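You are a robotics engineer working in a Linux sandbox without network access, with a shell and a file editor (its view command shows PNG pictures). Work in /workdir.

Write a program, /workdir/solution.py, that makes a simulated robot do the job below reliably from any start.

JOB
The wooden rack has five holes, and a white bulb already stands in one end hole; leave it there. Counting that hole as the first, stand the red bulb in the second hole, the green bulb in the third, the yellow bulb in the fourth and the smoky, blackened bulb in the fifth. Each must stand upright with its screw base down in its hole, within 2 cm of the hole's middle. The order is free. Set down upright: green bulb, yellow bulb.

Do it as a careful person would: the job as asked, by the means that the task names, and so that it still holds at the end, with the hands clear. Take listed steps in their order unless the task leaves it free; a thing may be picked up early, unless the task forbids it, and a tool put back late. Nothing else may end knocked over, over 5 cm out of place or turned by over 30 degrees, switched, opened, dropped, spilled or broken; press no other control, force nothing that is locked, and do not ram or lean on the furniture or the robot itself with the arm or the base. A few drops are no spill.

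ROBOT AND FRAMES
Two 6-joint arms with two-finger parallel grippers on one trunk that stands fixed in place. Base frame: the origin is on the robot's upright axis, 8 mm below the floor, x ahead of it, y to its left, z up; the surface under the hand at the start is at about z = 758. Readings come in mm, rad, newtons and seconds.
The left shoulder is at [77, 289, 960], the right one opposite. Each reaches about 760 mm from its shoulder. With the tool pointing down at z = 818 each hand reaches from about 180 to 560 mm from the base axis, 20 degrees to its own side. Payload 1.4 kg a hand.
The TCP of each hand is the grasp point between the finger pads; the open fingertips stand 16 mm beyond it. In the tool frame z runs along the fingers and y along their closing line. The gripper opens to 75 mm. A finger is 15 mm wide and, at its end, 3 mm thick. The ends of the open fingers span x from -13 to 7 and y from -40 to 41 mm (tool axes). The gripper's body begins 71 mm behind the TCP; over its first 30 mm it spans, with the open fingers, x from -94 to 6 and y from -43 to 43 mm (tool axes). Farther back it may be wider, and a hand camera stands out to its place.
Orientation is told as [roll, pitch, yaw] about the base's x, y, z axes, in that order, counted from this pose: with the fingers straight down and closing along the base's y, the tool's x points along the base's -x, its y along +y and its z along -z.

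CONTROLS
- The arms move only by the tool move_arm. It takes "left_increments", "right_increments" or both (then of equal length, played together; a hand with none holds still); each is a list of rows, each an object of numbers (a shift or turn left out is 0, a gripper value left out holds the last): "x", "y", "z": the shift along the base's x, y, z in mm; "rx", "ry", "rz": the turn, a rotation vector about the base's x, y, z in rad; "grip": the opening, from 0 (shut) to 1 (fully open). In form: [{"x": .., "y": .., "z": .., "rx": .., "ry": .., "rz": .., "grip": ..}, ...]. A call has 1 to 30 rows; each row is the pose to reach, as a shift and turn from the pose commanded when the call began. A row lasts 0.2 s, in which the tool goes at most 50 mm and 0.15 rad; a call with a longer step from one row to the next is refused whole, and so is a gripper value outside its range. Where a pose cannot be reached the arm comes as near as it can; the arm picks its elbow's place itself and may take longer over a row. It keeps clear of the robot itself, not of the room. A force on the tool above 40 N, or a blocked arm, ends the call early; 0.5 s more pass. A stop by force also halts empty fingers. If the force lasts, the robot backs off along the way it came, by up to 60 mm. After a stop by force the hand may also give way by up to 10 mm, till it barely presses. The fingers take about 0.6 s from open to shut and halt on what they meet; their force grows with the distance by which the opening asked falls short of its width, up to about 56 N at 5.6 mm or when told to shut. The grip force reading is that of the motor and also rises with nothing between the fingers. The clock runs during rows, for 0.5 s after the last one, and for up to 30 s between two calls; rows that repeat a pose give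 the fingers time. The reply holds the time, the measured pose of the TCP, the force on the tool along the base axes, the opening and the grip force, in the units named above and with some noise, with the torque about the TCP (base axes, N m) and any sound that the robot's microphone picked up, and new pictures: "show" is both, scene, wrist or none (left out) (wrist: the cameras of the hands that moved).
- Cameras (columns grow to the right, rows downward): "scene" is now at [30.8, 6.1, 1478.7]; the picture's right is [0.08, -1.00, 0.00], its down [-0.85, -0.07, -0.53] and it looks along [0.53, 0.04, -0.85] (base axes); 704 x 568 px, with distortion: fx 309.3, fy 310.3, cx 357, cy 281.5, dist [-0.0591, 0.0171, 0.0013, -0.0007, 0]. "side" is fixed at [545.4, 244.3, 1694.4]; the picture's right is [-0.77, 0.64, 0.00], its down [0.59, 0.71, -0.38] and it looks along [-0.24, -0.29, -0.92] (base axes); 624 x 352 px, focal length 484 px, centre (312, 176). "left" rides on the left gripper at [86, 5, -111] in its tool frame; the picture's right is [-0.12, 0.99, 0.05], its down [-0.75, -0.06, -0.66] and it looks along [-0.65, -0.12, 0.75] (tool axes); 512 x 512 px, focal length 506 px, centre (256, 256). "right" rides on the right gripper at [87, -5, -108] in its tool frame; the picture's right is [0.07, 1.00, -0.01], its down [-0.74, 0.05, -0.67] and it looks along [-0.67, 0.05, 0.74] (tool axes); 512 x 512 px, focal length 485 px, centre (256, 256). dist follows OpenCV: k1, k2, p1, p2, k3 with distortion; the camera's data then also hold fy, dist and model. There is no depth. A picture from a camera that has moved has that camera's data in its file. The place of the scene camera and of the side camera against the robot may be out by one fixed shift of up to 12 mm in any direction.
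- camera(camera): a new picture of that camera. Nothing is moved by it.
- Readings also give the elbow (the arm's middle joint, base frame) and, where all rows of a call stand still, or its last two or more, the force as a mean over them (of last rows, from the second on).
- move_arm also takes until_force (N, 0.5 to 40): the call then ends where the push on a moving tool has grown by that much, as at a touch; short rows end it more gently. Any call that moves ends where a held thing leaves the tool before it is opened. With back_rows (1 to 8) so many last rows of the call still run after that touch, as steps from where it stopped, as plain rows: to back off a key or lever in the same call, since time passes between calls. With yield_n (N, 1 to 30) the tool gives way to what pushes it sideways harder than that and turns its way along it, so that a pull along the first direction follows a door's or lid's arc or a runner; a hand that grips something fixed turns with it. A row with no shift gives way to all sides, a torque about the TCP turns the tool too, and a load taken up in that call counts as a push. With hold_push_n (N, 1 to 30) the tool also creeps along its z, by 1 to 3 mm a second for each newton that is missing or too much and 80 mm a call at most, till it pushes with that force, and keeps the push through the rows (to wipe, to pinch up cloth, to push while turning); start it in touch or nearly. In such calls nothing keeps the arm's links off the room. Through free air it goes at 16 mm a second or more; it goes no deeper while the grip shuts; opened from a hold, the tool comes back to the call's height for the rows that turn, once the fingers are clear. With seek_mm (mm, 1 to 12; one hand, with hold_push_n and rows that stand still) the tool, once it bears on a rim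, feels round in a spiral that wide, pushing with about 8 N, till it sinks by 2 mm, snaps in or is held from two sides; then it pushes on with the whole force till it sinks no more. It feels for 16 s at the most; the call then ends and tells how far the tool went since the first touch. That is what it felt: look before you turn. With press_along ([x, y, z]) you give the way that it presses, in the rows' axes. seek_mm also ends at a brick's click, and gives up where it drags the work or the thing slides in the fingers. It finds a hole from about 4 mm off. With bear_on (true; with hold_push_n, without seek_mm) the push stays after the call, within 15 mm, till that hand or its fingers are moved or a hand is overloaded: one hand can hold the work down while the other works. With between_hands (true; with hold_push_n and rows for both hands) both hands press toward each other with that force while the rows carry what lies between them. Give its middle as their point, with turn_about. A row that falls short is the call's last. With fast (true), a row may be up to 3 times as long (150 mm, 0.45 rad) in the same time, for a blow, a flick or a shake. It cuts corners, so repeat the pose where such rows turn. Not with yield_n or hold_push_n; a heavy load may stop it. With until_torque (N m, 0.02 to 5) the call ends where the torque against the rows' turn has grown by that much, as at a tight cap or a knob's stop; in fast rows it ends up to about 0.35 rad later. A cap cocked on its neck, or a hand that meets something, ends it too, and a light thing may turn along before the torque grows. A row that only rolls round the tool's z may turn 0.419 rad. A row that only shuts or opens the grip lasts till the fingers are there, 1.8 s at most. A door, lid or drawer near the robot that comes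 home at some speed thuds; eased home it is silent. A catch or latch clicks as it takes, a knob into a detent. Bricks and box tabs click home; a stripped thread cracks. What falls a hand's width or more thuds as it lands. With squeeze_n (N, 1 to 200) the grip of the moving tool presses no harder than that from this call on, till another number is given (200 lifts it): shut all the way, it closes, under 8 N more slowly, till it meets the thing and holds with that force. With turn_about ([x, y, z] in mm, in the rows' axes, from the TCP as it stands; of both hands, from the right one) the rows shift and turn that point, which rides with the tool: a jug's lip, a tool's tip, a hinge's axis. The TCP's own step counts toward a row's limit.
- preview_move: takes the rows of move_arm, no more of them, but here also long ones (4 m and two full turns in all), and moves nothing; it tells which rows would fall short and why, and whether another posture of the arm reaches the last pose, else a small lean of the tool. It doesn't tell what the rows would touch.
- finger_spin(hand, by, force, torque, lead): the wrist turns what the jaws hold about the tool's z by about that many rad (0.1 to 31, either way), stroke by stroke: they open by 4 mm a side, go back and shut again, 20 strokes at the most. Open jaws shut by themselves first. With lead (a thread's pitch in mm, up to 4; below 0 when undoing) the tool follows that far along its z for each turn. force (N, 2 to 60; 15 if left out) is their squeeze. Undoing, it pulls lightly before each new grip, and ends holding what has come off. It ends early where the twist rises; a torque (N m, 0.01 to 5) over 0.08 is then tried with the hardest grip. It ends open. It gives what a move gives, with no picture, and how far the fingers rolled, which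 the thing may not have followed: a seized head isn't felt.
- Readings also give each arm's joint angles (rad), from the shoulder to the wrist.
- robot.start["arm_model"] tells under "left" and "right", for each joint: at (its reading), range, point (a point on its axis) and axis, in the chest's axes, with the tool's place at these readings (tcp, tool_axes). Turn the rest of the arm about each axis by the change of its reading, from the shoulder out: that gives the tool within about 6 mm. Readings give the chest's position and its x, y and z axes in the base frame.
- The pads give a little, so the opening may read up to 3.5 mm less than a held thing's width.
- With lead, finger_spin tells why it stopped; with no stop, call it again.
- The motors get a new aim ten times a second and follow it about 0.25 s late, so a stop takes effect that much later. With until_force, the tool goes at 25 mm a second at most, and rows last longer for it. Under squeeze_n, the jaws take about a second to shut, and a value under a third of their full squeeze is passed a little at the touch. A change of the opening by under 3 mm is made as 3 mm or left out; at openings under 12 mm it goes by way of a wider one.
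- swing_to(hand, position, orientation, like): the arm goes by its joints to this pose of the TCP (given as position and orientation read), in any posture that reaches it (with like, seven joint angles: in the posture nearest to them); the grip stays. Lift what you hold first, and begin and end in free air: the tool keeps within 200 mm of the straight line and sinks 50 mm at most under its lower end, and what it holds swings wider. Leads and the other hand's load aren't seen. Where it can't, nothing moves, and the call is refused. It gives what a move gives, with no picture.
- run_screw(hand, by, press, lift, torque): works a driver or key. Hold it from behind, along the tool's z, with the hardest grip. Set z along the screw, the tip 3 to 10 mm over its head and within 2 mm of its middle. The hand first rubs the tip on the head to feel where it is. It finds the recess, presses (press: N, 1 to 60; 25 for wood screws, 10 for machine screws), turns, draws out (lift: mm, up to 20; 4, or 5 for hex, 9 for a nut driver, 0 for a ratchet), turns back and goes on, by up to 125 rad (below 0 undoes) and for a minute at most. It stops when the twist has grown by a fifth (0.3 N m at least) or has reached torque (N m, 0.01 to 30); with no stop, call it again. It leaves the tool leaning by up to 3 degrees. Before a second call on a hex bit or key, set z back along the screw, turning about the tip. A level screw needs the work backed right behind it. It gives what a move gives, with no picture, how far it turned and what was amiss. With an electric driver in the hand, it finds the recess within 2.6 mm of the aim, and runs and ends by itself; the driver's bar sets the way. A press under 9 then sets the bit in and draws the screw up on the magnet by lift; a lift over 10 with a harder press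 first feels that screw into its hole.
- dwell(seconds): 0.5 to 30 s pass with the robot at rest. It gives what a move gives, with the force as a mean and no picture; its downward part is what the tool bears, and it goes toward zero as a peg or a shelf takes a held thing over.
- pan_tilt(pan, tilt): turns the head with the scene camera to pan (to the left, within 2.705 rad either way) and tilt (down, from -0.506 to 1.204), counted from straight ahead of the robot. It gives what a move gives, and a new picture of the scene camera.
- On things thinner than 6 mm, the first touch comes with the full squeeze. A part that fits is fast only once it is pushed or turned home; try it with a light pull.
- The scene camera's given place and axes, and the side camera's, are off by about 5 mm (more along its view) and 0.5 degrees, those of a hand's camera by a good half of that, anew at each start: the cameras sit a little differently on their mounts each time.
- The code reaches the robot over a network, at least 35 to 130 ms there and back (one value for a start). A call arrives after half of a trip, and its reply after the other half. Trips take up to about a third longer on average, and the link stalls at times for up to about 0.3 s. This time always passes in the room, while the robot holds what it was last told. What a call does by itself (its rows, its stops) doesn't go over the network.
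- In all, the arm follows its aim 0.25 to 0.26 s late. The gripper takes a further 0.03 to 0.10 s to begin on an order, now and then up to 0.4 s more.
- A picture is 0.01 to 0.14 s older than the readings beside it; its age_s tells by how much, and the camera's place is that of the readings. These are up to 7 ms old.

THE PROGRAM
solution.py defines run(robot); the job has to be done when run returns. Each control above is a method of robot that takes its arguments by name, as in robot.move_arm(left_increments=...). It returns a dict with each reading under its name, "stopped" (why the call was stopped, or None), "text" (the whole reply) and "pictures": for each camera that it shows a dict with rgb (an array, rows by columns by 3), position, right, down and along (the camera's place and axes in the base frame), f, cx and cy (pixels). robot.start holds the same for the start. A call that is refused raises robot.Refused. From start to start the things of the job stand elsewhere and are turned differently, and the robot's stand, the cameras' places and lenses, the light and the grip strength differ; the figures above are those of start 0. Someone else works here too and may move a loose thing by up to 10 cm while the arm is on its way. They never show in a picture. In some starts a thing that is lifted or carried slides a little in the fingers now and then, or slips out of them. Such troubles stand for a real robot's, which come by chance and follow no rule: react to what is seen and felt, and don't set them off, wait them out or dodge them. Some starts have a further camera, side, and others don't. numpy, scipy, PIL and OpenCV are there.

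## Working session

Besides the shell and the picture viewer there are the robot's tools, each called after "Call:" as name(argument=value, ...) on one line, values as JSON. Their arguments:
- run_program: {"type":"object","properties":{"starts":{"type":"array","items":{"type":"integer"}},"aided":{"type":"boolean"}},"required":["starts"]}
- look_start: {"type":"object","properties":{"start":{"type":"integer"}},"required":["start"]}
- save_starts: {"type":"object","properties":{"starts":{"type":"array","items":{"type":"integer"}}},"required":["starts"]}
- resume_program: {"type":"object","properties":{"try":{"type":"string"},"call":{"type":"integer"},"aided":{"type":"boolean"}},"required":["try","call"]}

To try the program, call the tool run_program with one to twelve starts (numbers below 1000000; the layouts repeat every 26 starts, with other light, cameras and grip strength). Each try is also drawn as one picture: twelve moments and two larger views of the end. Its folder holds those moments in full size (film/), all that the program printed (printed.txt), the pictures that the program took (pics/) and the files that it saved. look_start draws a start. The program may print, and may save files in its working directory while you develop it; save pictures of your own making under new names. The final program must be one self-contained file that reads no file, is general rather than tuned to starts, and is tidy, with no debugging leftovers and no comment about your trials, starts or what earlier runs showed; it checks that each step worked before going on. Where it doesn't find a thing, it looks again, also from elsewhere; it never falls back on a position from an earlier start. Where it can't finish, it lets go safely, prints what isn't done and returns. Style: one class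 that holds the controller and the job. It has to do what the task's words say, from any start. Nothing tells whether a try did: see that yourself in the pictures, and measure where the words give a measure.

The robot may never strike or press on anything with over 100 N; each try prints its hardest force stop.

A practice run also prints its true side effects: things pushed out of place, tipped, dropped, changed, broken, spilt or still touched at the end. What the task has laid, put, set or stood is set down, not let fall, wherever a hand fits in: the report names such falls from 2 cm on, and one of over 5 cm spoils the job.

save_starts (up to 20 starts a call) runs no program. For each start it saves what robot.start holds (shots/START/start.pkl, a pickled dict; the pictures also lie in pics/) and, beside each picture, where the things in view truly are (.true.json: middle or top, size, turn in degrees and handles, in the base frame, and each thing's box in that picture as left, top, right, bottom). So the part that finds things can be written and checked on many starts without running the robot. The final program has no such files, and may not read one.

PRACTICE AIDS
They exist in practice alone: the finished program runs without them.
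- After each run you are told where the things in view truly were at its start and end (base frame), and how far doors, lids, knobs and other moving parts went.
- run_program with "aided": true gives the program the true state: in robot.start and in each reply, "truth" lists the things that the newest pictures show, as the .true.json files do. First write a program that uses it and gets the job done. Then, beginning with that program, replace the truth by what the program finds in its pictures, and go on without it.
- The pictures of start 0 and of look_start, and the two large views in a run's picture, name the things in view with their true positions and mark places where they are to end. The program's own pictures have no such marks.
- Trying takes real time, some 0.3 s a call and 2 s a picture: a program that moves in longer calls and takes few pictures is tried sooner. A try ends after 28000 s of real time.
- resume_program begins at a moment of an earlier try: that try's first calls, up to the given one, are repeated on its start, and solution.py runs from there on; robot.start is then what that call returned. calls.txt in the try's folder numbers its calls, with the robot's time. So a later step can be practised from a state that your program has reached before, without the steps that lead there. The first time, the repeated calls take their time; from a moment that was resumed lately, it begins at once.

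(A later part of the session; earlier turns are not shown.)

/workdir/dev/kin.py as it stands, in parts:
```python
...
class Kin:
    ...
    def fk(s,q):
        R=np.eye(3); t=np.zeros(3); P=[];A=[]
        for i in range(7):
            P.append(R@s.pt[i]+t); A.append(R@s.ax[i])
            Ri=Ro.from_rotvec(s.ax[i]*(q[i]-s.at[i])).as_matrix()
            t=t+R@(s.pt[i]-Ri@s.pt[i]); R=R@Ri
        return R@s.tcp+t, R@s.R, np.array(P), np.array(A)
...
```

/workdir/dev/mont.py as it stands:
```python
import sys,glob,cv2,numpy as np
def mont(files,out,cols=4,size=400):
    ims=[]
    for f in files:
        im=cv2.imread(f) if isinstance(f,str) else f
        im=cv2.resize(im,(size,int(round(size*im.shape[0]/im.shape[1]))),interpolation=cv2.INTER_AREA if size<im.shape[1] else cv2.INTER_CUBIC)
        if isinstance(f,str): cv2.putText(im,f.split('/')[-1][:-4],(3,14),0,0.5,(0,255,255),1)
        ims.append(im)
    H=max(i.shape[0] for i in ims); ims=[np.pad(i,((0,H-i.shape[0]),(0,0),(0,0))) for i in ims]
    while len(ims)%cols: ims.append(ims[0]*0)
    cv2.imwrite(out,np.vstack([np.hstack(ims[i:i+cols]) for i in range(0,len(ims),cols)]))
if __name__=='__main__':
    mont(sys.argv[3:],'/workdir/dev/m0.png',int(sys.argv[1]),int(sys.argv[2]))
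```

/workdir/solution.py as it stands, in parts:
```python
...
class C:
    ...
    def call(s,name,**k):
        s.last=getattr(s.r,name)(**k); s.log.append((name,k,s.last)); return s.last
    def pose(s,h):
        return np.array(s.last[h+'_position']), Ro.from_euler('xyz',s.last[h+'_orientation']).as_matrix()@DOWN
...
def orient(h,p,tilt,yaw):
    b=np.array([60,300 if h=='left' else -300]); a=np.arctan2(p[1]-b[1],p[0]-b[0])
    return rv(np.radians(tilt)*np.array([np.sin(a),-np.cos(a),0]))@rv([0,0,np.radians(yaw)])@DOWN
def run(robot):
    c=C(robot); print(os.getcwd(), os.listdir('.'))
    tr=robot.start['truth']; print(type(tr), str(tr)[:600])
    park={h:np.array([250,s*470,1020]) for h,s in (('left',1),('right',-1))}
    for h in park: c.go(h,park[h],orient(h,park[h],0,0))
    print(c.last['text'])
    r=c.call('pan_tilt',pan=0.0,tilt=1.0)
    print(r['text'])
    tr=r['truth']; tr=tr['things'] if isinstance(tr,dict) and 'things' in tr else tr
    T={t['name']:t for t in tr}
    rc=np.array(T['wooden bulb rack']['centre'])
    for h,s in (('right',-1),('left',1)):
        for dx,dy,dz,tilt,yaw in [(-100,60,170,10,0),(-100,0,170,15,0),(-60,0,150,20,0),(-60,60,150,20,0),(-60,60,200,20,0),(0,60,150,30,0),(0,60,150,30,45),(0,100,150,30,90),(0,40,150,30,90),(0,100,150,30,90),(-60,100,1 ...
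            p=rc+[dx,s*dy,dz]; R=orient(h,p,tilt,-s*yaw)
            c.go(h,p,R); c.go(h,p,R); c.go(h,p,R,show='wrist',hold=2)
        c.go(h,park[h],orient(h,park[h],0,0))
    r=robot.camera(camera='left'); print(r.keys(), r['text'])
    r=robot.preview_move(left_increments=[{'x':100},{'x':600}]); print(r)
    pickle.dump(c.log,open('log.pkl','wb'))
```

View /workdir/dev/m0.png

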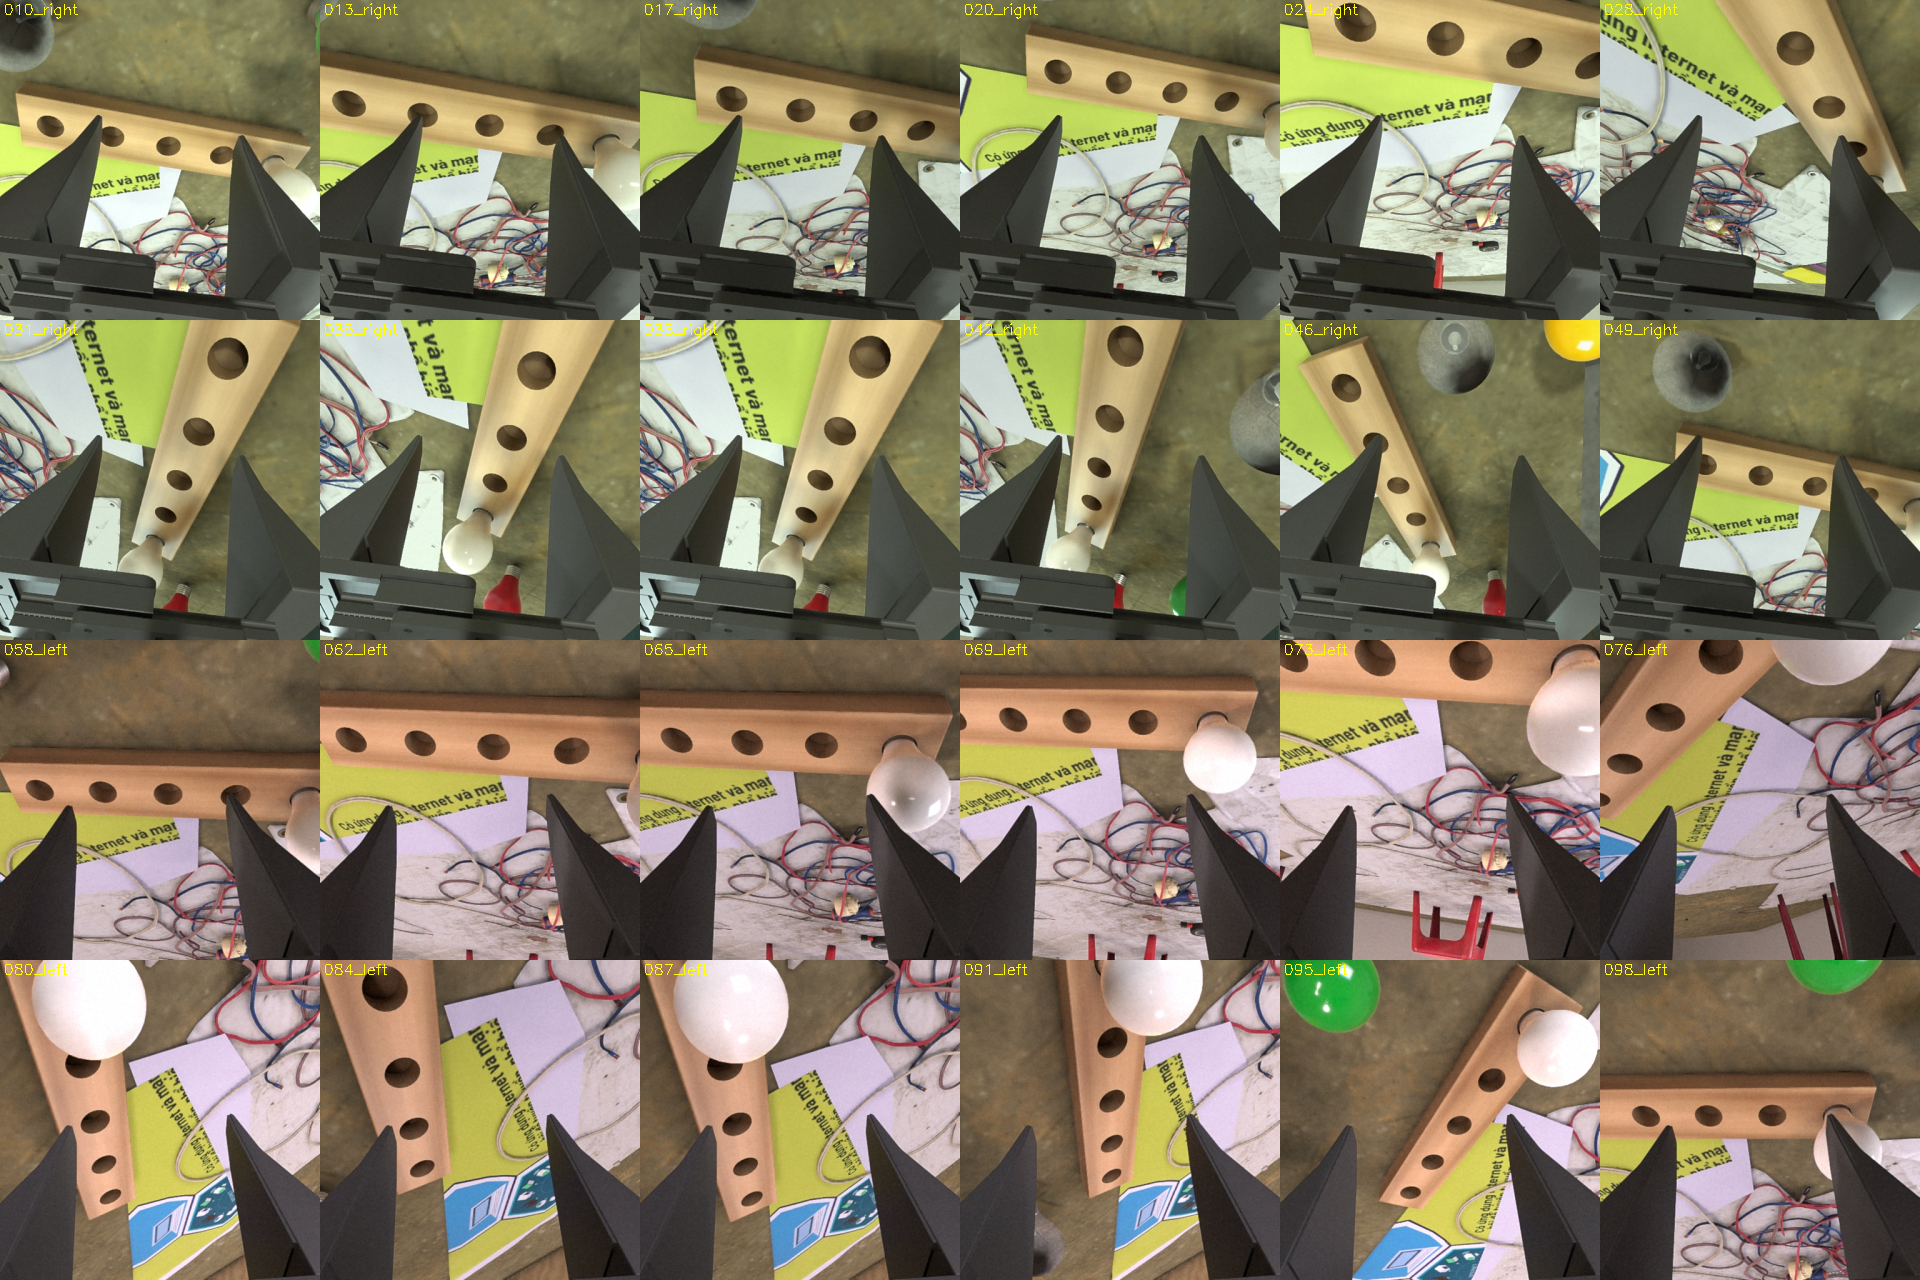

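View /workdir/runs/002_start11/pics/003_scene.png

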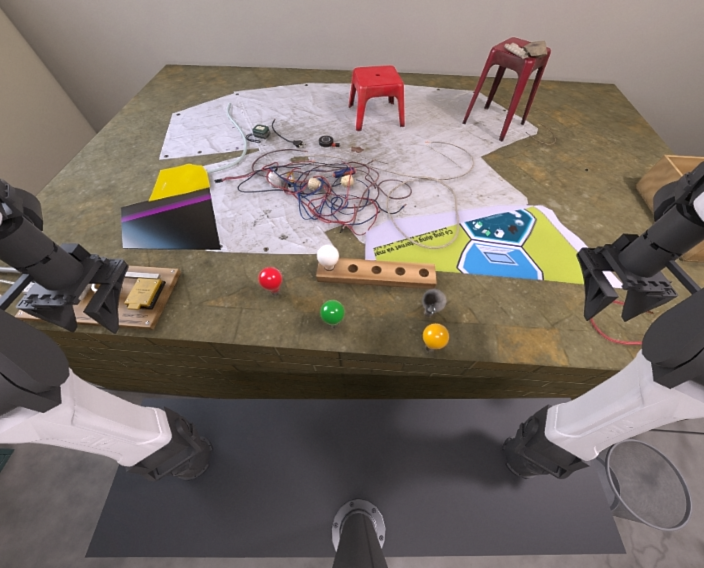

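```bash
cd /workdir && cat > dev/ba.py <<'E'
import numpy as np,cv2,pickle,sys,itertools
from scipy.spatial.transform import Rotation as Ro
from scipy.optimize import least_squares
from scipy.sparse import lil_matrix
from scipy.ndimage import map_coordinates
np.set_printoptions(suppress=True,precision=1,linewidth=200)
DOWN=np.diag([-1.,1,-1])
def rv(v): return Ro.from_rotvec(v).as_matrix()
def holes(rgb):
    g=cv2.GaussianBlur(rgb[...,0].astype(np.float32),(0,0),1)
    cl=cv2.morphologyEx(g,cv2.MORPH_CLOSE,cv2.getStructuringElement(cv2.MORPH_ELLIPSE,(75,75)))
    m=(g<0.72*cl).astype(np.uint8); out=[]
    for c in cv2.findContours(m,cv2.RETR_LIST,cv2.CHAIN_APPROX_NONE)[0]:
        if len(c)<40: continue
        e=cv2.fitEllipse(c); A=np.pi*e[1][0]*e[1][1]/4
        if not(12<e[1][0] and e[1][1]<100 and abs(cv2.contourArea(c)/A-1)<0.04 and e[1][0]>0.4*e[1][1]): continue
        if c.min()<2 or c.max()>509: continue
        out.append(e)
    return out
def load(run,h):
    log=pickle.load(open(run+'/log.pkl','rb'))
    T={t['name']:t for t in log[0][2]['truth']}
    V=[]
    for n,k,r in log:
        if h in r['pictures']:
            c=r['pictures'][h]
            V.append(dict(c=c,R=np.c_[c['right'],c['down'],c['along']],p=np.array(c['position']),tcp=np.array(r[h+'_position']),Rt=Ro.from_euler('xyz',r[h+'_orientation']).as_matrix()@DOWN,q=np.array(r[h+'_joint angles']),F=np.array(r[h+'_contact_force'])))
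    return log,T,V
def proj(v,x,P):
    E=rv(x[:3]); p=v['tcp']+x[3:6]+E@(v['p']-v['tcp']); d=(P-p)@(E@v['R'])
    return 255.5+v['c']['f']*d[...,:2]/d[...,2:]
def solve(run,h):
    log,T,V=load(run,h)
    a=np.array(T['white bulb']['centre']); b=np.array(T['empty hole of the bulb rack']['top']); rc=np.array(T['wooden bulb rack']['centre'])
    u=(b-a)*[1,1,0]; u/=np.linalg.norm(u); H=rc+[0,0,15]+np.outer([-1,0,1,2],u)*68; z0=T['red bulb']['foot_top_z'][0]
    obs=[]
    for i,v in enumerate(V):
        E=holes(v['c']['rgb']); P=proj(v,np.zeros(6),H)
        v['E']=E
    # common rotation by search
    best=None
    for w in itertools.product(np.radians(np.arange(-9,9.1,1.5)),repeat=3):
        s=0
        for v in V:
            if v['E']:
                D=np.linalg.norm(proj(v,np.r_[w,0,0,0],H)[:,None]-np.array([e[0] for e in v['E']]),axis=2).min(1); s+=np.exp(-(D/20)**2).sum()
        if best is None or s>best[0]: best=(s,w)
    x0=np.r_[best[1],0,0,0]
    for i,v in enumerate(V):
        if v['E']:
            C=np.array([e[0] for e in v['E']]); D=np.linalg.norm(proj(v,x0,H)[:,None]-C,axis=2)
            for j in range(4):
                if D[j].min()<30: obs.append((i,H[j],C[D[j].argmin()]))
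        hsv=cv2.cvtColor(cv2.GaussianBlur(v['c']['rgb'],(0,0),1),cv2.COLOR_RGB2HSV)
    sift=cv2.SIFT_create(1500,contrastThreshold=0.02)
    st=np.std([v['c']['rgb'].mean(2) for v in V],0); mask=cv2.erode((cv2.GaussianBlur(np.max([v['c']['rgb'].max(2)-v['c']['rgb'].min(2) for v in V],0),(0,0),2)>35).astype(np.uint8),np.ones((15,15)))
    for v in V: v['k'],v['d']=sift.detectAndCompute(cv2.cvtColor(v['c']['rgb'],cv2.COLOR_RGB2GRAY),mask)
    M=[]
    for i,j in itertools.combinations(range(len(V)),2):
        m=[a for a,b in cv2.BFMatcher().knnMatch(V[i]['d'],V[j]['d'],k=2) if a.distance<0.75*b.distance]
        if len(m)<12: continue
        A=np.float32([V[i]['k'][a.queryIdx].pt for a in m]);B=np.float32([V[j]['k'][a.trainIdx].pt for a in m])
        Hm,inl=cv2.findHomography(A,B,cv2.RANSAC,2.5); inl=inl.ravel()>0
        if inl.sum()>=12:
            s=np.random.permutation(np.where(inl)[0])[:40]; M.append((i,j,A[s]-.25,B[s]-.25))
    def back(v,x,uv):
        E=rv(x[:3]); p=v['tcp']+x[3:6]+E@(v['p']-v['tcp']); d=np.c_[(uv-255.5)/v['c']['f'],np.ones(len(uv))]@(E@v['R']).T
        return p+d*((z0+1-p[2])/d[:,2:])
    def res(X):
        X=X.reshape(-1,6); r=[]
        for i,P,uv in obs: r.append(2*(proj(V[i],X[i],P)-uv))
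        for i,j,A,B in M: r.append((proj(V[j],X[j],back(V[i],X[i],A))-B).ravel())
        r.append(((X-X.mean(0))*[20,20,20,.1,.1,.1]).ravel())
        return np.concatenate(r)
    s=least_squares(res,np.tile(x0,len(V)),loss='soft_l1',f_scale=0.7,x_scale=np.tile([.005]*3+[1]*3,len(V)),max_nfev=40)
    X=s.x.reshape(-1,6); print(run,h,len(obs),len(M),np.median(np.abs(s.fun)))
    for i,(v,x) in enumerate(zip(V,X)):
        print(v['tcp'],'rot',np.degrees(x[:3]),'tool',np.degrees(v['Rt'].T@x[:3]),'t',x[3:],'ttool',v['Rt'].T@x[3:],sum(i in m[:2] for m in M),'q',np.degrees(v['q'][[0,1,3,4,5,6]]).round())
    pickle.dump((V and [{k:v[k] for k in('tcp','Rt','q','F')} for v in V],X),open(f'{run}/ba_{h}.pkl','wb'))
if __name__=='__main__':
  for run in sys.argv[1:]:
    for h in('right','left'): solve(run,h)
E
time python3 dev/ba.py runs/002_start0 runs/002_start11
```

```text
runs/002_start0 right 37 82 0.26146190509831513
[ 298.6 -149.4  977.8] rot [-2.   1.4  2.9] tool [ 1.9  1.4 -2.9] t [ 2.7 -6.3  4.6] ttool [-2.7 -6.3 -4.7] 9 q [28. 10. 94. 76. 90. 28.]
[404.2 -76.3 941.1] rot [-2.6  1.3  2.8] tool [ 2.2  1.6 -3. ] t [-0.4 -5.2  2.2] ttool [ 0.  -4.9 -2.7] 13 q [30. 31. 74. 66. 89. 30.]
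[405.5 -14.8 940.6] rot [-3.1  1.1  2.3] tool [ 2.6  1.5 -2.7] t [ 1.  -8.2  0.2] ttool [-1.2 -8.1 -1.3] 11 q [36. 34. 69. 62. 89. 36.]
[443.5 -15.4 920.8] rot [-3.2  1.1  2.3] tool [ 2.5  1.6 -2.8] t [-0.9 -6.3 -1.7] ttool [ 1.1 -6.5  0. ] 10 q [33. 37. 70. 54. 89. 33.]
[444.5 -75.9 922.1] rot [-3.   1.4  2.5] tool [ 2.2  1.8 -3. ] t [-1.7 -5.3 -1.4] ttool [ 1.9 -5.4 -0.2] 13 q [27. 29. 81. 49. 89. 27.]
[443.5 -75.2 975.6] rot [-3.   1.4  2.4] tool [ 2.2  1.9 -2.9] t [-0.3 -6.1 -1.1] ttool [ 0.4 -6.2 -0.2] 13 q [27. 29. 70. 61. 89. 28.]
[503.6 -75.1 921.1] rot [-3.2  1.4  2. ] tool [ 2.   2.  -2.9] t [-1.8 -6.2 -3.4] ttool [ 2.8 -6.7  0.7] 13 q [24. 33. 79. 39. 89. 24.]
[503.7 -75.2 921.4] rot [-3.2  1.3  2.1] tool [ 0.1  2.8 -3. ] t [ 2.5 -8.5 -2.5] ttool [ 5.3 -7.5  1.4] 13 q [ 29.  33.  78.  40.  91. -17.]
[ 503.8 -115.9  922.4] rot [-3.   1.4  2.3] tool [-2.   1.7 -3.1] t [ 4.  -4.1 -1. ] ttool [ 4.4 -3.3  1.9] 10 q [ 28.  25.  92.  33.  93. -63.]
[503.6 -54.5 923.3] rot [-3.4  1.   2. ] tool [-1.6  2.3 -3. ] t [ 5.2 -8.   0.4] ttool [ 7.9 -5.3 -0.1] 12 q [ 34.  32.  82.  37.  92. -56.]
[ 504.  -115.9  922.7] rot [-3.1  1.4  2.3] tool [-2.   1.8 -3.1] t [ 4.  -3.7 -0.8] ttool [ 4.  -3.3  1.8] 11 q [ 28.  25.  92.  32.  93. -63.]
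[ 442.4 -114.4  922.5] rot [-3.3  1.1  2.1] tool [-1.7  2.  -3.1] t [ 5.4 -6.2  0.2] ttool [ 6.3 -5.2  0.9] 10 q [ 32.  14. 107.  29.  93. -58.]
[ 404.  -115.   952.5] rot [-2.5  1.3  2.8] tool [-0.3  2.6 -3.1] t [ 4.2 -5.7  4.1] ttool [ 2.2 -6.9 -3.9] 13 q [ 32.  26.  78.  66.  91. -28.]
[404.7 -73.9 942.6] rot [-2.6  1.3  2.7] tool [ 2.2  1.6 -2.9] t [ 0.2 -5.9  1.5] ttool [-0.5 -5.7 -2. ] 13 q [30. 30. 74. 65. 89. 30.]
runs/002_start0 left 39 82 0.22583926375816077
[317.8  99.  978.5] rot [-1.9 -1.  -0.1] tool [ 1.9 -1.   0.1] t [-0.7 -4.7  3.3] ttool [ 0.7 -4.7 -3.3] 8 q [34. 20. 81. 79. 90. 33.]
[403.3  45.4 941.9] rot [-1.7 -0.9 -0.2] tool [ 1.8 -0.9  0.1] t [-0.9 -3.3  3.5] ttool [ 0.5 -3.7 -3.3] 13 q [33. 34. 68. 68. 89. 33.]
[404.2 -14.  938.5] rot [-1.6 -0.8 -0.6] tool [ 1.7 -0.7  0.4] t [-3.2 -5.   3.8] ttool [ 2.5 -5.6 -3.4] 11 q [39. 39. 62. 65. 89. 39.]
[444.8 -15.1 921.5] rot [-1.5 -0.8 -0.4] tool [ 1.5 -0.8  0.2] t [-2.6 -3.   4.6] ttool [ 1.4 -4.  -4.3] 11 q [36. 42. 61. 57. 89. 36.]
[444.   44.5 922.2] rot [-1.5 -1.  -0.4] tool [ 1.6 -0.9  0.2] t [-1.5 -2.3  4.4] ttool [ 0.3 -3.1 -4.1] 13 q [30. 33. 76. 51. 89. 30.]
[444.3  44.6 975. ] rot [-1.5 -0.9 -0.4] tool [ 1.6 -0.9  0.2] t [-1.  -2.7  4.9] ttool [-0.3 -3.6 -4.4] 13 q [30. 33. 64. 63. 89. 30.]
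[502.5  45.5 920.1] rot [-1.3 -1.1 -0.8] tool [ 1.5 -0.9  0.4] t [-3.7 -2.9  5.2] ttool [ 1.3 -4.3 -5.4] 13 q [27. 36. 74. 41. 89. 27.]
[504.8  45.1 922.9] rot [-1.4 -0.9 -0.8] tool [ 0.6 -1.7  0.3] t [-2.1 -2.4  3.5] ttool [-2.  -2.7 -3.4] 13 q [ 31.  37.  71.  42.  91. -14.]
[503.9  84.8 922.9] rot [-1.3 -0.8 -0.8] tool [-0.6 -1.5  0.3] t [-3.3 -3.1  4.4] ttool [-4.2 -1.1 -4.6] 11 q [ 31.  28.  87.  34.  93. -60.]
[504.2  25.2 922.5] rot [-1.2 -0.7 -0.7] tool [-0.6 -1.5  0.2] t [-2.5 -1.6  4.5] ttool [-2.8 -0.5 -4.5] 11 q [ 36.  36.  75.  39.  92. -54.]
[504.2  86.6 922.9] rot [-1.3 -0.8 -0.8] tool [-0.7 -1.5  0.3] t [-2.8 -2.8  4.7] ttool [-3.9 -0.5 -4.7] 10 q [ 31.  28.  88.  34.  93. -60.]
[442.3  86.8 921.9] rot [-1.3 -0.8 -0.6] tool [-0.7 -1.5  0.2] t [-3.1 -1.9  5.5] ttool [-3.3 -0.5 -5.6] 12 q [ 35.  17. 103.  30.  93. -56.]
[403.5  85.6 948.6] rot [-1.4 -1.  -0.5] tool [-0.1 -1.7  0.3] t [-2.3 -5.1  3.3] ttool [-3.7 -4.4 -3.1] 12 q [ 35.  30.  73.  67.  90. -25.]
[403.8  44.8 942.4] rot [-1.7 -1.  -0.5] tool [ 1.7 -0.9  0.4] t [-2.3 -4.9  3.6] ttool [ 1.8 -5.3 -3.4] 13 q [33. 35. 67. 69. 89. 33.]
runs/002_start11 right 19 88 0.17975174250298664
[ 335.3 -207.1  975.7] rot [-0.4 10.8  1.2] tool [ 0.4 10.9 -1.1] t [ -0.2 -11.2   5.5] ttool [  0.2 -11.1  -5.6] 12 q [16. 13. 91. 76. 89. 16.]
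[ 436.8 -111.7  940.1] rot [-2.4 11.2  1.3] tool [ 2.3 11.3 -0.8] t [-13.4 -18.3  -1.5] ttool [ 13.3 -18.3  -2. ] 13 q [24. 34. 69. 67. 90. 24.]
[435.1 -53.1 940.7] rot [-3.8 10.9  1.6] tool [ 3.5 11.  -0.9] t [-11.3 -23.2  -6.1] ttool [ 12.  -23.6   0.2] 12 q [30. 35. 67. 63. 89. 30.]
[473.7 -53.9 917.8] rot [-3.6 11.1  1.9] tool [ 3.2 11.3 -0.9] t [-15.7 -20.7  -9.8] ttool [ 17.4 -21.7   1.1] 12 q [28. 39. 67. 55. 89. 28.]
[ 475.6 -113.2  922.6] rot [-2.5 11.3  1.8] tool [ 2.  11.6 -0.9] t [-13.9 -16.6 -10.2] ttool [ 16.1 -17.5   2.7] 13 q [22. 32. 77. 50. 89. 22.]
[ 476.  -111.7  974.2] rot [-2.5 11.4  1.7] tool [ 2.1 11.6 -0.7] t [-14.4 -17.6  -9.7] ttool [ 16.3 -18.5   1.9] 13 q [22. 32. 65. 62. 89. 22.]
[ 535.2 -113.7  921.3] rot [-2.5 11.4  2.1] tool [ 1.8 11.7 -0.9] t [-17.2 -13.9 -17.5] ttool [ 22.8 -16.    4.6] 13 q [19. 36. 73. 41. 89. 20.]
[ 534.5 -113.1  919.6] rot [-3.  11.3  2.1] tool [-6.7  9.8 -1.2] t [-13.6 -19.7 -21. ] ttool [30.7 -1.   8.4] 13 q [ 24.  36.  74.  41.  91. -22.]
[ 533.9 -153.8  921.4] rot [-2.7 11.3  2.3] tool [-11.6   1.7  -1.6] t [ -8.8 -13.8 -25.7] ttool [17.1 19.5 16. ] 13 q [ 23.  28.  89.  33.  93. -68.]
[535.7 -92.3 921. ] rot [-3.9 11.   1.9] tool [-11.3   3.2  -1.3] t [ -8.6 -22.  -24.1] ttool [25.9 17.5 12.7] 13 q [ 29.  34.  79.  37.  93. -62.]
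[ 534.9 -152.   920.6] rot [-2.8 11.4  2.3] tool [-11.7   1.8  -1.6] t [ -8.3 -14.1 -25.7] ttool [17.5 19.  16.1] 13 q [ 23.  28.  89.  33.  93. -68.]
[ 475.  -153.1  920.6] rot [-3.2 11.1  2.3] tool [-11.4   2.2  -1.7] t [  2.8 -19.5 -26.1] ttool [23.7  9.1 20.7] 10 q [ 26.  16. 105.  28.  93. -65.]
[ 433.2 -152.1  950.8] rot [-2.4 11.3  1.8] tool [-8.8  7.6 -1.4] t [ -9.9 -17.4  -3. ] ttool [20.3 -0.   0.3] 13 q [ 25.  28.  76.  67.  90. -35.]
[ 433.8 -112.8  938.2] rot [-2.5 11.2  1.6] tool [ 2.3 11.3 -1.1] t [-14.  -16.7  -0.4] ttool [ 13.8 -16.6  -2.8] 13 q [24. 34. 69. 68. 89. 24.]
runs/002_start11 left 39 75 0.26623585477958045
[280.6 440.9 974.6] rot [ 2.7  1.2 -2.5] tool [-2.7  1.1  2.5] t [ 1.3  2.5 -7.6] ttool [-1.3  2.5  7.6] 0 q [-28.   6. 100.  74.  91. -28.]
[434.5   8.3 937.7] rot [ 2.   1.1 -2.9] tool [-1.7  1.4  3. ] t [ 1.1  1.6 -5.6] ttool [-0.4  2.1  5.5] 12 q [35. 50. 41. 79. 89. 35.]
[434.2 -52.5 930.3] rot [ 2.3  1.1 -2.7] tool [-1.8  1.6  2.8] t [-0.   5.4 -9.8] ttool [1.5 7.  8.6] 10 q [40. 61. 23. 82. 89. 40.]
[476.1 -54.6 926.9] rot [ 2.5  1.2 -2.4] tool [-1.8  1.8  2.6] t [ -0.3   5.9 -11.8] ttool [3.3 8.4 9.6] 11 q [37. 63. 20. 75. 89. 37.]
[476.7   6.8 923.7] rot [ 2.4  1.2 -2.6] tool [-1.6  1.7  2.8] t [ 1.8  1.7 -7.2] ttool [0.2 3.2 6.9] 12 q [32. 46. 54. 60. 89. 32.]
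[473.4   6.9 967.7] rot [ 2.4  1.1 -2.6] tool [-1.6  1.6  2.9] t [ 1.5  1.7 -6.9] ttool [0.3 3.  6.6] 12 q [32. 50. 37. 74. 89. 32.]
[535.7   7.4 921.6] rot [ 2.7  1.1 -2.6] tool [-1.4  1.9  3.1] t [ 1.3 -1.2 -9. ] ttool [2.7 1.3 8.7] 12 q [29. 49. 51. 50. 89. 29.]
[534.5   6.7 918.7] rot [ 3.   1.3 -2.3] tool [0.1 2.7 2.9] t [ 1.5  3.1 -7.3] ttool [4.7 2.4 6.1] 12 q [ 33.  51.  48.  51.  91. -12.]
[534.7  47.1 922.8] rot [ 3.1  1.3 -2.4] tool [2.  1.8 3.2] t [ 1.5  1.5 -8. ] ttool [ 3.5 -2.1  7.2] 12 q [ 33.  39.  71.  40.  92. -58.]
[535.4 -12.8 918.6] rot [ 3.4  1.  -2.2] tool [1.8 2.2 3.1] t [ 2.9  3.8 -7.6] ttool [ 5.9 -0.3  6.8] 12 q [ 37.  49.  53.  48.  92. -53.]
[534.7  46.6 920.2] rot [ 3.1  1.3 -2.4] tool [2.  1.8 3.1] t [ 2.1  2.4 -7.8] ttool [ 4.3 -1.4  7.2] 10 q [ 33.  39.  70.  41.  92. -58.]
[473.8  48.3 918.9] rot [ 3.2  1.  -2.2] tool [1.7 2.  3. ] t [ 2.6  3.8 -7.1] ttool [ 5.7 -0.4  6.3] 11 q [ 36.  27.  90.  34.  93. -54.]
[434.3  46.4 951.1] rot [ 2.4  1.2 -2.8] tool [0.3 2.5 3. ] t [-0.5  1.4 -4.1] ttool [ 2.1 -0.   3.8] 12 q [ 36.  44.  50.  76.  90. -23.]
[434.4   6.9 937.9] rot [ 2.   1.2 -2.8] tool [-1.7  1.5  2.9] t [ 1.1  1.9 -6.7] ttool [-0.2  2.6  6.5] 12 q [35. 50. 42. 78. 89. 35.]
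real	0m38.910s
user	0m54.114s
sys	0m0.425s
```

```bash
cd /workdir && cat > dev/fitj.py <<'E'
import sys; sys.path.insert(0,'dev')
from kin import *
from scipy.optimize import least_squares
np.set_printoptions(suppress=True,precision=1,linewidth=200)
for run in sys.argv[1:]:
  st=pickle.load(open(run+'/log.pkl','rb'))[0][2]
  for h in ('right','left'):
    V,X=pickle.load(open(f'{run}/ba_{h}.pkl','rb')); k=Kin(st['arm_model'][h],np.array(st['chest position']))
    if run.endswith('11') and h=='left': V,X=V[1:],X[1:]
    print(run,h,'fk err',np.abs([k.fk(v['q'])[0]-v['tcp'] for v in V]).max(0))
    def res(p,raw=False):
        r=[]
        for v,x in zip(V,X):
            p0,R0,P,A=k.fk(v['q']); d=np.insert(p[:6],2,0); p1,R1,_,_=k.fk(v['q']+d)
            R2=R1@Ro.from_rotvec(p[6:9]).as_matrix(); p2=p1+R1@p[9:12]
            r.append(np.r_[np.degrees(Ro.from_matrix(R2@R0.T).as_rotvec()-x[:3])*(1 if raw else 5),p2-p0-x[3:]])
        if raw: return np.array(r)
        return np.r_[np.ravel(r),p[:6]/0.06,p[6:9]/0.005,p[9:12]/2]
    s=least_squares(res,np.zeros(12)); print(np.degrees(s.x[:9]),s.x[9:]); print(res(s.x,True).T)
E
python3 dev/fitj.py runs/002_start0 runs/002_start11
```

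```text
runs/002_start0 right fk err [0.8 0.6 0.7]
[-0.2  2.6 -3.8  3.8  0.9 -3.1  0.1 -0.2 -0. ] [ 1.4  0.1 -2.8]
[[-0.1  0.   0.2  0.1  0.1  0.1 -0.  -0.  -0.2  0.1 -0.1 -0.1  0.  -0. ]
 [ 0.4  0.1 -0.1 -0.1 -0.1 -0.1 -0.1 -0.2 -0.1 -0.  -0.1 -0.   0.1  0. ]
 [-0.  -0.1  0.3  0.1 -0.1  0.  -0.  -0.  -0.1  0.1 -0.2  0.  -0.1 -0. ]
 [-1.4  0.1 -1.2  0.5  1.8 -0.6  1.7 -1.   0.2 -1.4  0.3  0.  -1.6 -0.4]
 [ 1.1 -1.4  1.3 -0.8 -1.2 -0.8 -0.6  1.3 -1.1  2.3 -1.5  2.  -0.7 -0.7]
 [ 2.9 -0.9 -1.  -0.7  0.4  0.2 -0.5  0.1  0.5 -2.1  0.2  1.5 -0.9 -0.4]]
runs/002_start0 left fk err [0.5 0.5 0.8]
[ 0.2 -1.   1.7 -2.3 -0.7 -0.   0.2 -0.  -0. ] [ 0.8  0.1 -4.3]
[[ 0.3  0.2 -0.  -0.1  0.   0.  -0.1 -0.  -0.  -0.1 -0.  -0.1 -0.1  0.1]
 [ 0.1  0.  -0.  -0.  -0.  -0.1 -0.   0.  -0.  -0.  -0.   0.1  0.3  0. ]
 [-0.2 -0.2  0.1 -0.2 -0.1 -0.1  0.1  0.1  0.2  0.   0.1 -0.1  0.   0.1]
 [-0.3 -0.5  1.2  0.4 -0.9 -0.8  0.7 -0.5  0.6 -0.   0.1 -0.2  1.4  1. ]
 [ 0.9 -0.7  1.  -0.8 -1.1 -1.1 -0.4 -0.6  0.7 -1.1  0.4  0.1  1.8  0.9]
 [-1.4  0.3  0.8  0.6  0.  -0.4 -0.   1.3  0.2  0.5 -0.1 -1.7 -0.4  0.2]]
runs/002_start11 right fk err [0.7 0.5 0.7]
[ -2.4   8.1 -10.1  13.6  -2.9  -3.6   0.2  -0.3  -0. ] [-0.4  0.9 -5.3]
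[[ 0.4  0.2  0.   0.   0.   0.  -0.1 -0.2 -0.2 -0.2 -0.1 -0.4  0.3  0.3]
 [ 0.8  0.1  0.  -0.3 -0.2 -0.3 -0.4 -0.5 -0.2 -0.2 -0.2 -0.1  0.1  0.1]
 [-0.3  0.1 -0.  -0.1 -0.1  0.1 -0.1 -0.  -0.   0.3 -0.1 -0.1 -0.3 -0.2]
 [-8.3 -0.  -0.8  2.2  0.8 -0.3  2.9  0.9  1.2  0.2  0.6 -6.9 -1.8  0.6]
 [ 3.2  1.   3.  -0.8 -1.4 -1.  -6.  -0.6 -2.2  2.7 -1.9  6.7  2.  -0.4]
 [11.4 -1.7 -2.2 -4.3 -1.1 -1.8 -4.2 -1.9  1.2 -2.5  1.1  8.5  0.  -2.1]]
runs/002_start11 left fk err [0.5 1.  0.8]
[-0.3  3.  -4.1  3.4  0.7 -3.1  0.2  0.1  0.1] [-0.5 -4.2 -0.2]
[[-0.1 -0.1 -0.   0.  -0.   0.  -0.   0.1 -0.1  0.1  0.  -0.2 -0. ]
 [ 0.2 -0.1 -0.3 -0.   0.1 -0.1 -0.2 -0.1 -0.1 -0.2 -0.   0.3  0.1]
 [ 0.1 -0.  -0.2 -0.  -0.   0.2 -0.1  0.2 -0.   0.2  0.   0.   0. ]
 [-0.2 -0.6 -0.9  0.4 -0.9  0.6 -1.4  0.5 -2.6 -0.2  1.1  0.6 -0. ]
 [ 1.  -1.1 -1.3  0.1  1.1  3.5 -0.3  0.7 -0.3 -0.2 -3.3  1.   0.7]
 [-0.6  1.2  2.   0.2 -0.8  0.2 -1.9 -0.2 -2.2 -0.4  1.3 -0.7  0.4]]
```

```bash
cd /workdir && python3 - <<'E'
import sys; sys.path.insert(0,'dev')
from ba import *
from mont import mont
run='runs/002_start11';h='right'
log,T,V=load(run,h); _,X=pickle.load(open(f'{run}/ba_{h}.pkl','rb'))
a=np.array(T['white bulb']['centre']); b=np.array(T['empty hole of the bulb rack']['top']); rc=np.array(T['wooden bulb rack']['centre'])
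u=(b-a)*[1,1,0]; u/=np.linalg.norm(u); H=rc+[0,0,15]+np.outer([-1,0,1,2],u)*68
P=np.r_[H,[np.array(t['centre'])+[0,0,22.5] for n,t in T.items() if n.endswith('bulb')]]
ims=[]
for i in (0,1,2,5,8,12):
    v=V[i]; im=v['c']['rgb'][...,::-1].copy()
    for q in proj(v,X[i],P): cv2.circle(im,tuple(q.round().astype(int)),3,(255,0,255),-1)
    for q in proj(v,np.zeros(6),P): cv2.circle(im,tuple(q.round().astype(int)),3,(255,255,0),-1)
    for e in holes(v['c']['rgb']): cv2.ellipse(im,e,(0,255,0))
    ims.append(im)
mont(ims,'dev/m0.png',3,480)
E
```

```text
(no output)
```

View /workdir/dev/m0.png

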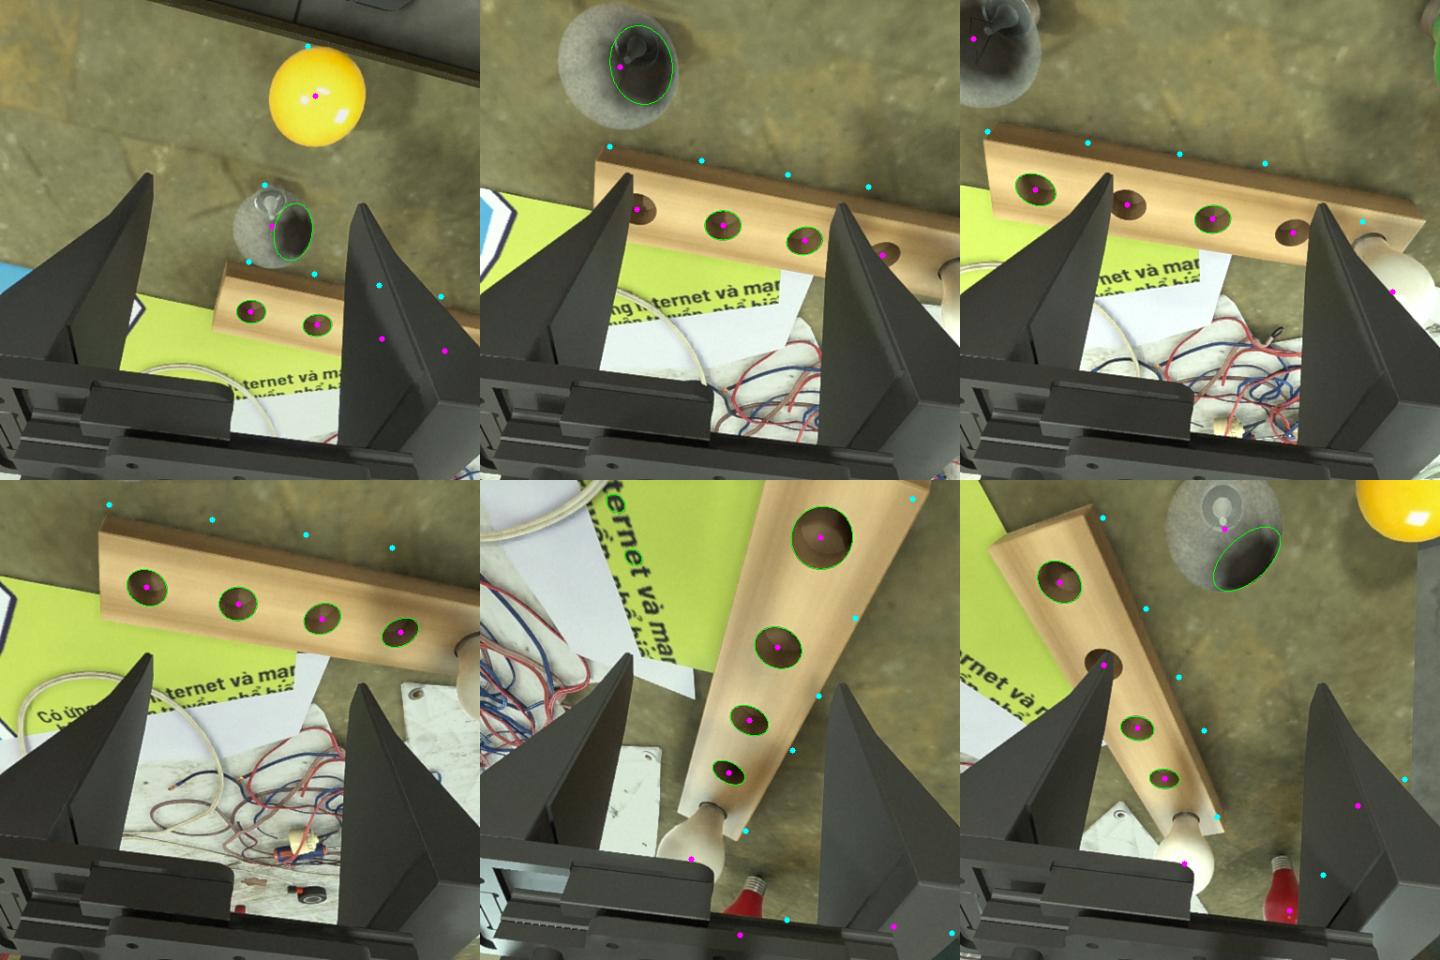

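```bash
cd /workdir && sed -i 's#p\[:6\]/0.06#p[:6]/0.6#' dev/fitj.py && python3 dev/fitj.py runs/002_start0 runs/002_start11 | grep -A7 -E "start11 right|start0 right"
```

```text
runs/002_start0 right fk err [0.8 0.6 0.7]
[-0.2  2.6 -3.8  3.9  0.9 -3.1  0.1 -0.2 -0. ] [ 1.4  0.1 -2.7]
[[-0.1  0.   0.2  0.1  0.1  0.1 -0.  -0.  -0.2  0.1 -0.1 -0.1  0.  -0. ]
 [ 0.4  0.1 -0.1 -0.1 -0.1 -0.1 -0.1 -0.2 -0.1 -0.  -0.1 -0.   0.1  0. ]
 [-0.  -0.1  0.3  0.1 -0.1  0.  -0.  -0.  -0.1  0.1 -0.2  0.  -0.1 -0. ]
 [-1.4  0.1 -1.2  0.5  1.9 -0.6  1.7 -1.   0.3 -1.3  0.3  0.1 -1.6 -0.4]
 [ 1.1 -1.4  1.3 -0.7 -1.1 -0.8 -0.6  1.3 -1.1  2.3 -1.5  2.  -0.7 -0.7]
 [ 2.9 -0.9 -1.  -0.7  0.5  0.2 -0.5  0.1  0.5 -2.1  0.2  1.5 -0.9 -0.3]]
--
runs/002_start11 right fk err [0.7 0.5 0.7]
[ -2.4   8.2 -10.2  13.8  -2.9  -3.6   0.2  -0.3  -0. ] [-0.4  1.1 -4.9]
[[ 0.4  0.2  0.   0.   0.   0.  -0.1 -0.2 -0.2 -0.2 -0.1 -0.4  0.3  0.3]
 [ 0.8  0.1  0.  -0.3 -0.2 -0.3 -0.4 -0.5 -0.2 -0.2 -0.2 -0.   0.1  0.1]
 [-0.3  0.1 -0.  -0.1 -0.1  0.1 -0.1 -0.  -0.   0.3 -0.1 -0.1 -0.3 -0.2]
 [-8.4 -0.  -0.8  2.2  0.9 -0.3  3.1  1.   1.3  0.3  0.8 -6.8 -1.9  0.6]
 [ 3.2  1.1  3.  -0.7 -1.3 -1.  -6.  -0.6 -2.2  2.7 -2.   6.7  2.  -0.4]
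 [11.5 -1.7 -2.2 -4.3 -1.  -1.8 -4.2 -1.9  1.1 -2.6  1.   8.5  0.1 -2.1]]
```

```bash
cd /workdir && python3 - <<'E'
s=open('solution.py').read()
s=s[:s.index('def run(robot)')]
open('dev/head.py','w').write(s)
s+='''
def run(robot):
    c=C(robot); np.set_printoptions(suppress=True,precision=1,linewidth=200)
    T={t['name']:t for t in robot.start['truth']}
    z0=T['red bulb']['foot_top_z'][0]; red=np.array(T['red bulb']['centre'])
    park={h:np.array([250,s*470,1020]) for h,s in (('left',1),('right',-1))}
    cmd={h:c.pose(h) for h in park}
    def to(h,p,R,v=40,extra=(),**k):
        p0,R0=cmd[h]; d=np.array(p)-p0; w=Ro.from_matrix(R@R0.T).as_rotvec()
        n=int(max(1,np.ceil(max(np.linalg.norm(d)/v,np.linalg.norm(w)/0.13))))
        rows=[np.r_[d,w]*(i+1)/n for i in range(n)]+[np.r_[d,w]+e for e in extra]
        c.call('move_arm',**{h+'_increments':[dict(zip(['x','y','z','rx','ry','rz'],map(float,r))) for r in rows]},**k)
        cmd[h]=(np.array(p,float),R); rep(h,'to '+str(np.round(p)))
    def rep(h,t=''):
        p,R=c.pose(h); print(t.ljust(24),c.last['clock'],p-cmd[h][0],np.degrees(Ro.from_matrix(R@cmd[h][1].T).as_rotvec()),c.last[h+'_contact_force'],c.last['stopped'] or '')
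    def settle(h,ts=(0.5,0.5,1,2)):
        for t in ts: c.call('dwell',seconds=t); rep(h)
    for h in park: to(h,park[h],DOWN)
    h='right'
    p=np.array([540,-90,930.]); R=orient(h,p,25,70)
    to(h,p,R); settle(h,(0.5,0.5,1,2,4,8))
    for d in ([0,0,-40],[0,5,0],[0,-3,0],[3,0,0],[-3,0,0],[0,0,3],[0,0,-20],[0,0,50]):
        p=p+d; to(h,p,R,v=10); settle(h)
    for i in range(10):
        p=p+[0,0,-5]; to(h,p,R)
    to(h,park[h],DOWN)
    h='left'
    p=np.array([red[0]-120,red[1]-10,950]); R=orient(h,p,42,6)
    to(h,p,R); to(h,[p[0],p[1],z0+75],R,show='wrist'); to(h,[p[0]+50,p[1],z0+70],R,show='wrist',v=10)
    to(h,p,R)
    for g in (0.8,0.3,0,1):
        r=c.call('move_arm',left_increments=[{'grip':g}],show='wrist'); print(r['left_finger_gap'],r['left_gripper_force'],r['clock'])
    pickle.dump(c.log,open('log.pkl','wb'))
'''
open('solution.py','w').write(s)
E
```

```text
(no output)
```

Call:
run_program(starts=[12], aided=true)

```text
start 12: the program ran to its end; ended at 103 s after 68 calls; force stops 0; side effects: none; picture: runs/003_start12/film.png
truly, at the start (base frame, mm): red bulb middle [493.0, 345.0, 802.0], turned 82.0 degrees; wooden bulb rack middle [542.0, 12.0, 765.0], turned -94.0 degrees; green bulb middle [334.0, 77.0, 802.0], turned 157.0 degrees; yellow bulb middle [409.0, -40.0, 802.0], turned -94.0 degrees; blackened bulb middle [382.0, -122.0, 802.0], turned 81.0 degrees; empty hole of the bulb rack top [534.0, -124.0, 758.0], turned -94.0 degrees; white bulb middle [550.0, 147.0, 810.0], turned 7.0 degrees; test clamp lid middle [452.0, 648.0, 787.0], turned to -0.0 degrees (shut 0.0, open 100.0)
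truly, at the end (base frame, mm): red bulb middle [493.0, 345.0, 802.0], turned 82.0 degrees; wooden bulb rack middle [542.0, 12.0, 765.0], turned -94.0 degrees; green bulb middle [334.0, 77.0, 802.0], turned 157.0 degrees; yellow bulb middle [409.0, -40.0, 802.0], turned -94.0 degrees; blackened bulb middle [382.0, -122.0, 802.0], turned 81.0 degrees; empty hole of the bulb rack top [534.0, -124.0, 758.0], turned -94.0 degrees; white bulb middle [550.0, 147.0, 810.0], turned 7.0 degrees; red holder tail middle [402.0, -641.0, 756.0]; black lamp holder middle [326.0, -723.0, 769.0], turned -14.0 degrees
truly, parts that move: test clamp lid turns from 0 (shut) to 100 (open) degrees: -0 at the start, -0 to -0 on the way, -0 at the end
540. -88. 893.]      61.3 [ 0.1  0.9 -0.5] [ 0.3 -0.2  0.1] [0.7, -0.3, 0.1] 
                         62.4 [ 0.1  0.9 -0.5] [ 0.3 -0.2  0.1] [0.5, 0.4, 0.7] 
                         63.4 [ 0.1  0.9 -0.5] [ 0.3 -0.2  0.1] [1.7, 0.6, 0.0] 
                         65.0 [ 0.1  0.9 -0.5] [ 0.3 -0.2  0.1] [1.8, 0.6, 0.3] 
                         67.5 [ 0.1  0.9 -0.5] [ 0.3 -0.2  0.1] [0.6, 0.8, 0.3] 
to [540. -88. 873.]      68.4 [-2.1  0.2  3.2] [ 0.3 -0.2  0.1] [-3.4, -3.3, 0.4] 
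                         69.5 [-1.9 -0.2  3.4] [ 0.3 -0.2  0.1] [0.0, -0.7, 0.6] 
                         70.5 [-1.9 -0.2  3.4] [ 0.3 -0.2  0.1] [-0.2, 0.9, 0.8] 
                         72.1 [-1.9 -0.2  3.4] [ 0.3 -0.2  0.1] [-0.1, 0.6, 0.6] 
                         74.6 [-1.9 -0.2  3.3] [ 0.3 -0.2  0.1] [-0.5, -0.3, 0.7] 
to [540. -88. 923.]      76.2 [-2.2 -0.2 -8.8] [-0.2  0.7  0.2] [-2.7, -1.5, -2.3] 
                         77.2 [-2.2 -0.1 -8.7] [-0.2  0.7  0.2] [-0.9, -0.4, -2.4] 
                         78.2 [-2.2 -0.1 -8.7] [-0.2  0.7  0.2] [-1.5, -0.2, -2.3] 
                         79.8 [-2.2 -0.1 -8.7] [-0.2  0.7  0.2] [-1.5, -0.6, -2.4] 
                         82.3 [-2.2 -0.1 -8.7] [-0.2  0.7  0.2] [-1.8, -0.6, -2.3] 
to [540. -88. 918.]      83.0 [-0.7 -0.1 -3.5] [-0.   0.4  0.1] [1.9, 2.1, 1.1] 
to [540. -88. 913.]      83.8 [-0.5  0.3 -1.2] [0.  0.3 0.2] [4.0, 2.8, 2.0] 
to [540. -88. 908.]      84.5 [-0.6 -0.3 -1.5] [-0.1  0.4  0.1] [3.4, 1.7, 1.4] 
to [540. -88. 903.]      85.4 [-0.5  0.9 -0.3] [0.1 0.1 0.2] [-1.3, -0.7, -0.9] 
to [540. -88. 898.]      86.1 [-0.4 -0.1 -0.1] [0.1 0.1 0.2] [3.6, 2.0, 1.8] 
to [540. -88. 893.]      86.9 [-0.6 -0.3  0.2] [0.1 0.1 0.1] [3.0, 1.0, 0.9] 
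to [540. -88. 888.]      87.6 [-0.7 -0.2  1.1] [ 0.2 -0.1  0.1] [2.9, 1.1, 0.8] 
to [540. -88. 883.]      88.4 [0.8 0.3 5.3] [ 0.4 -0.4  0.1] [1.1, 1.2, 1.9] 
to [540. -88. 878.]      89.1 [-0.1  0.3  5.6] [ 0.4 -0.4  0.1] [0.4, 0.1, 1.8] 
to [540. -88. 873.]      89.9 [1.3 1.3 8.1] [ 0.5 -0.6  0. ] [-0.8, -0.8, 1.6] 
to [ 250 -470 1020]      93.0 [1.6 2.9 2. ] [ 0.1 -0.1 -0.2] [-1.1, 1.4, -1.2] 
to [373. 335. 950.]      94.8 [ 0.1  0.6 -2.7] [-0.1  0.4 -0.2] [1.9, 1.4, 0.0] 
to [373. 335. 825.]      96.1 [ 1.3 -1.1  5. ] [ 0.  -0.5 -0.3] [-0.4, 0.5, 3.0] 
to [423. 335. 820.]      97.9 [-1.6 -0.3  1.5] [-0.  -0.4 -0.3] [-4.0, -0.9, 0.5] 
to [373. 335. 950.]      99.2 [-1.8 -1.5 -4.5] [-0.   0.6  0.1] [0.1, -0.8, -2.2] 
60.1 0.1 100.2
23.0 0.0 101.2
0.0 42.9 102.1
74.9 0.1 103.3
```

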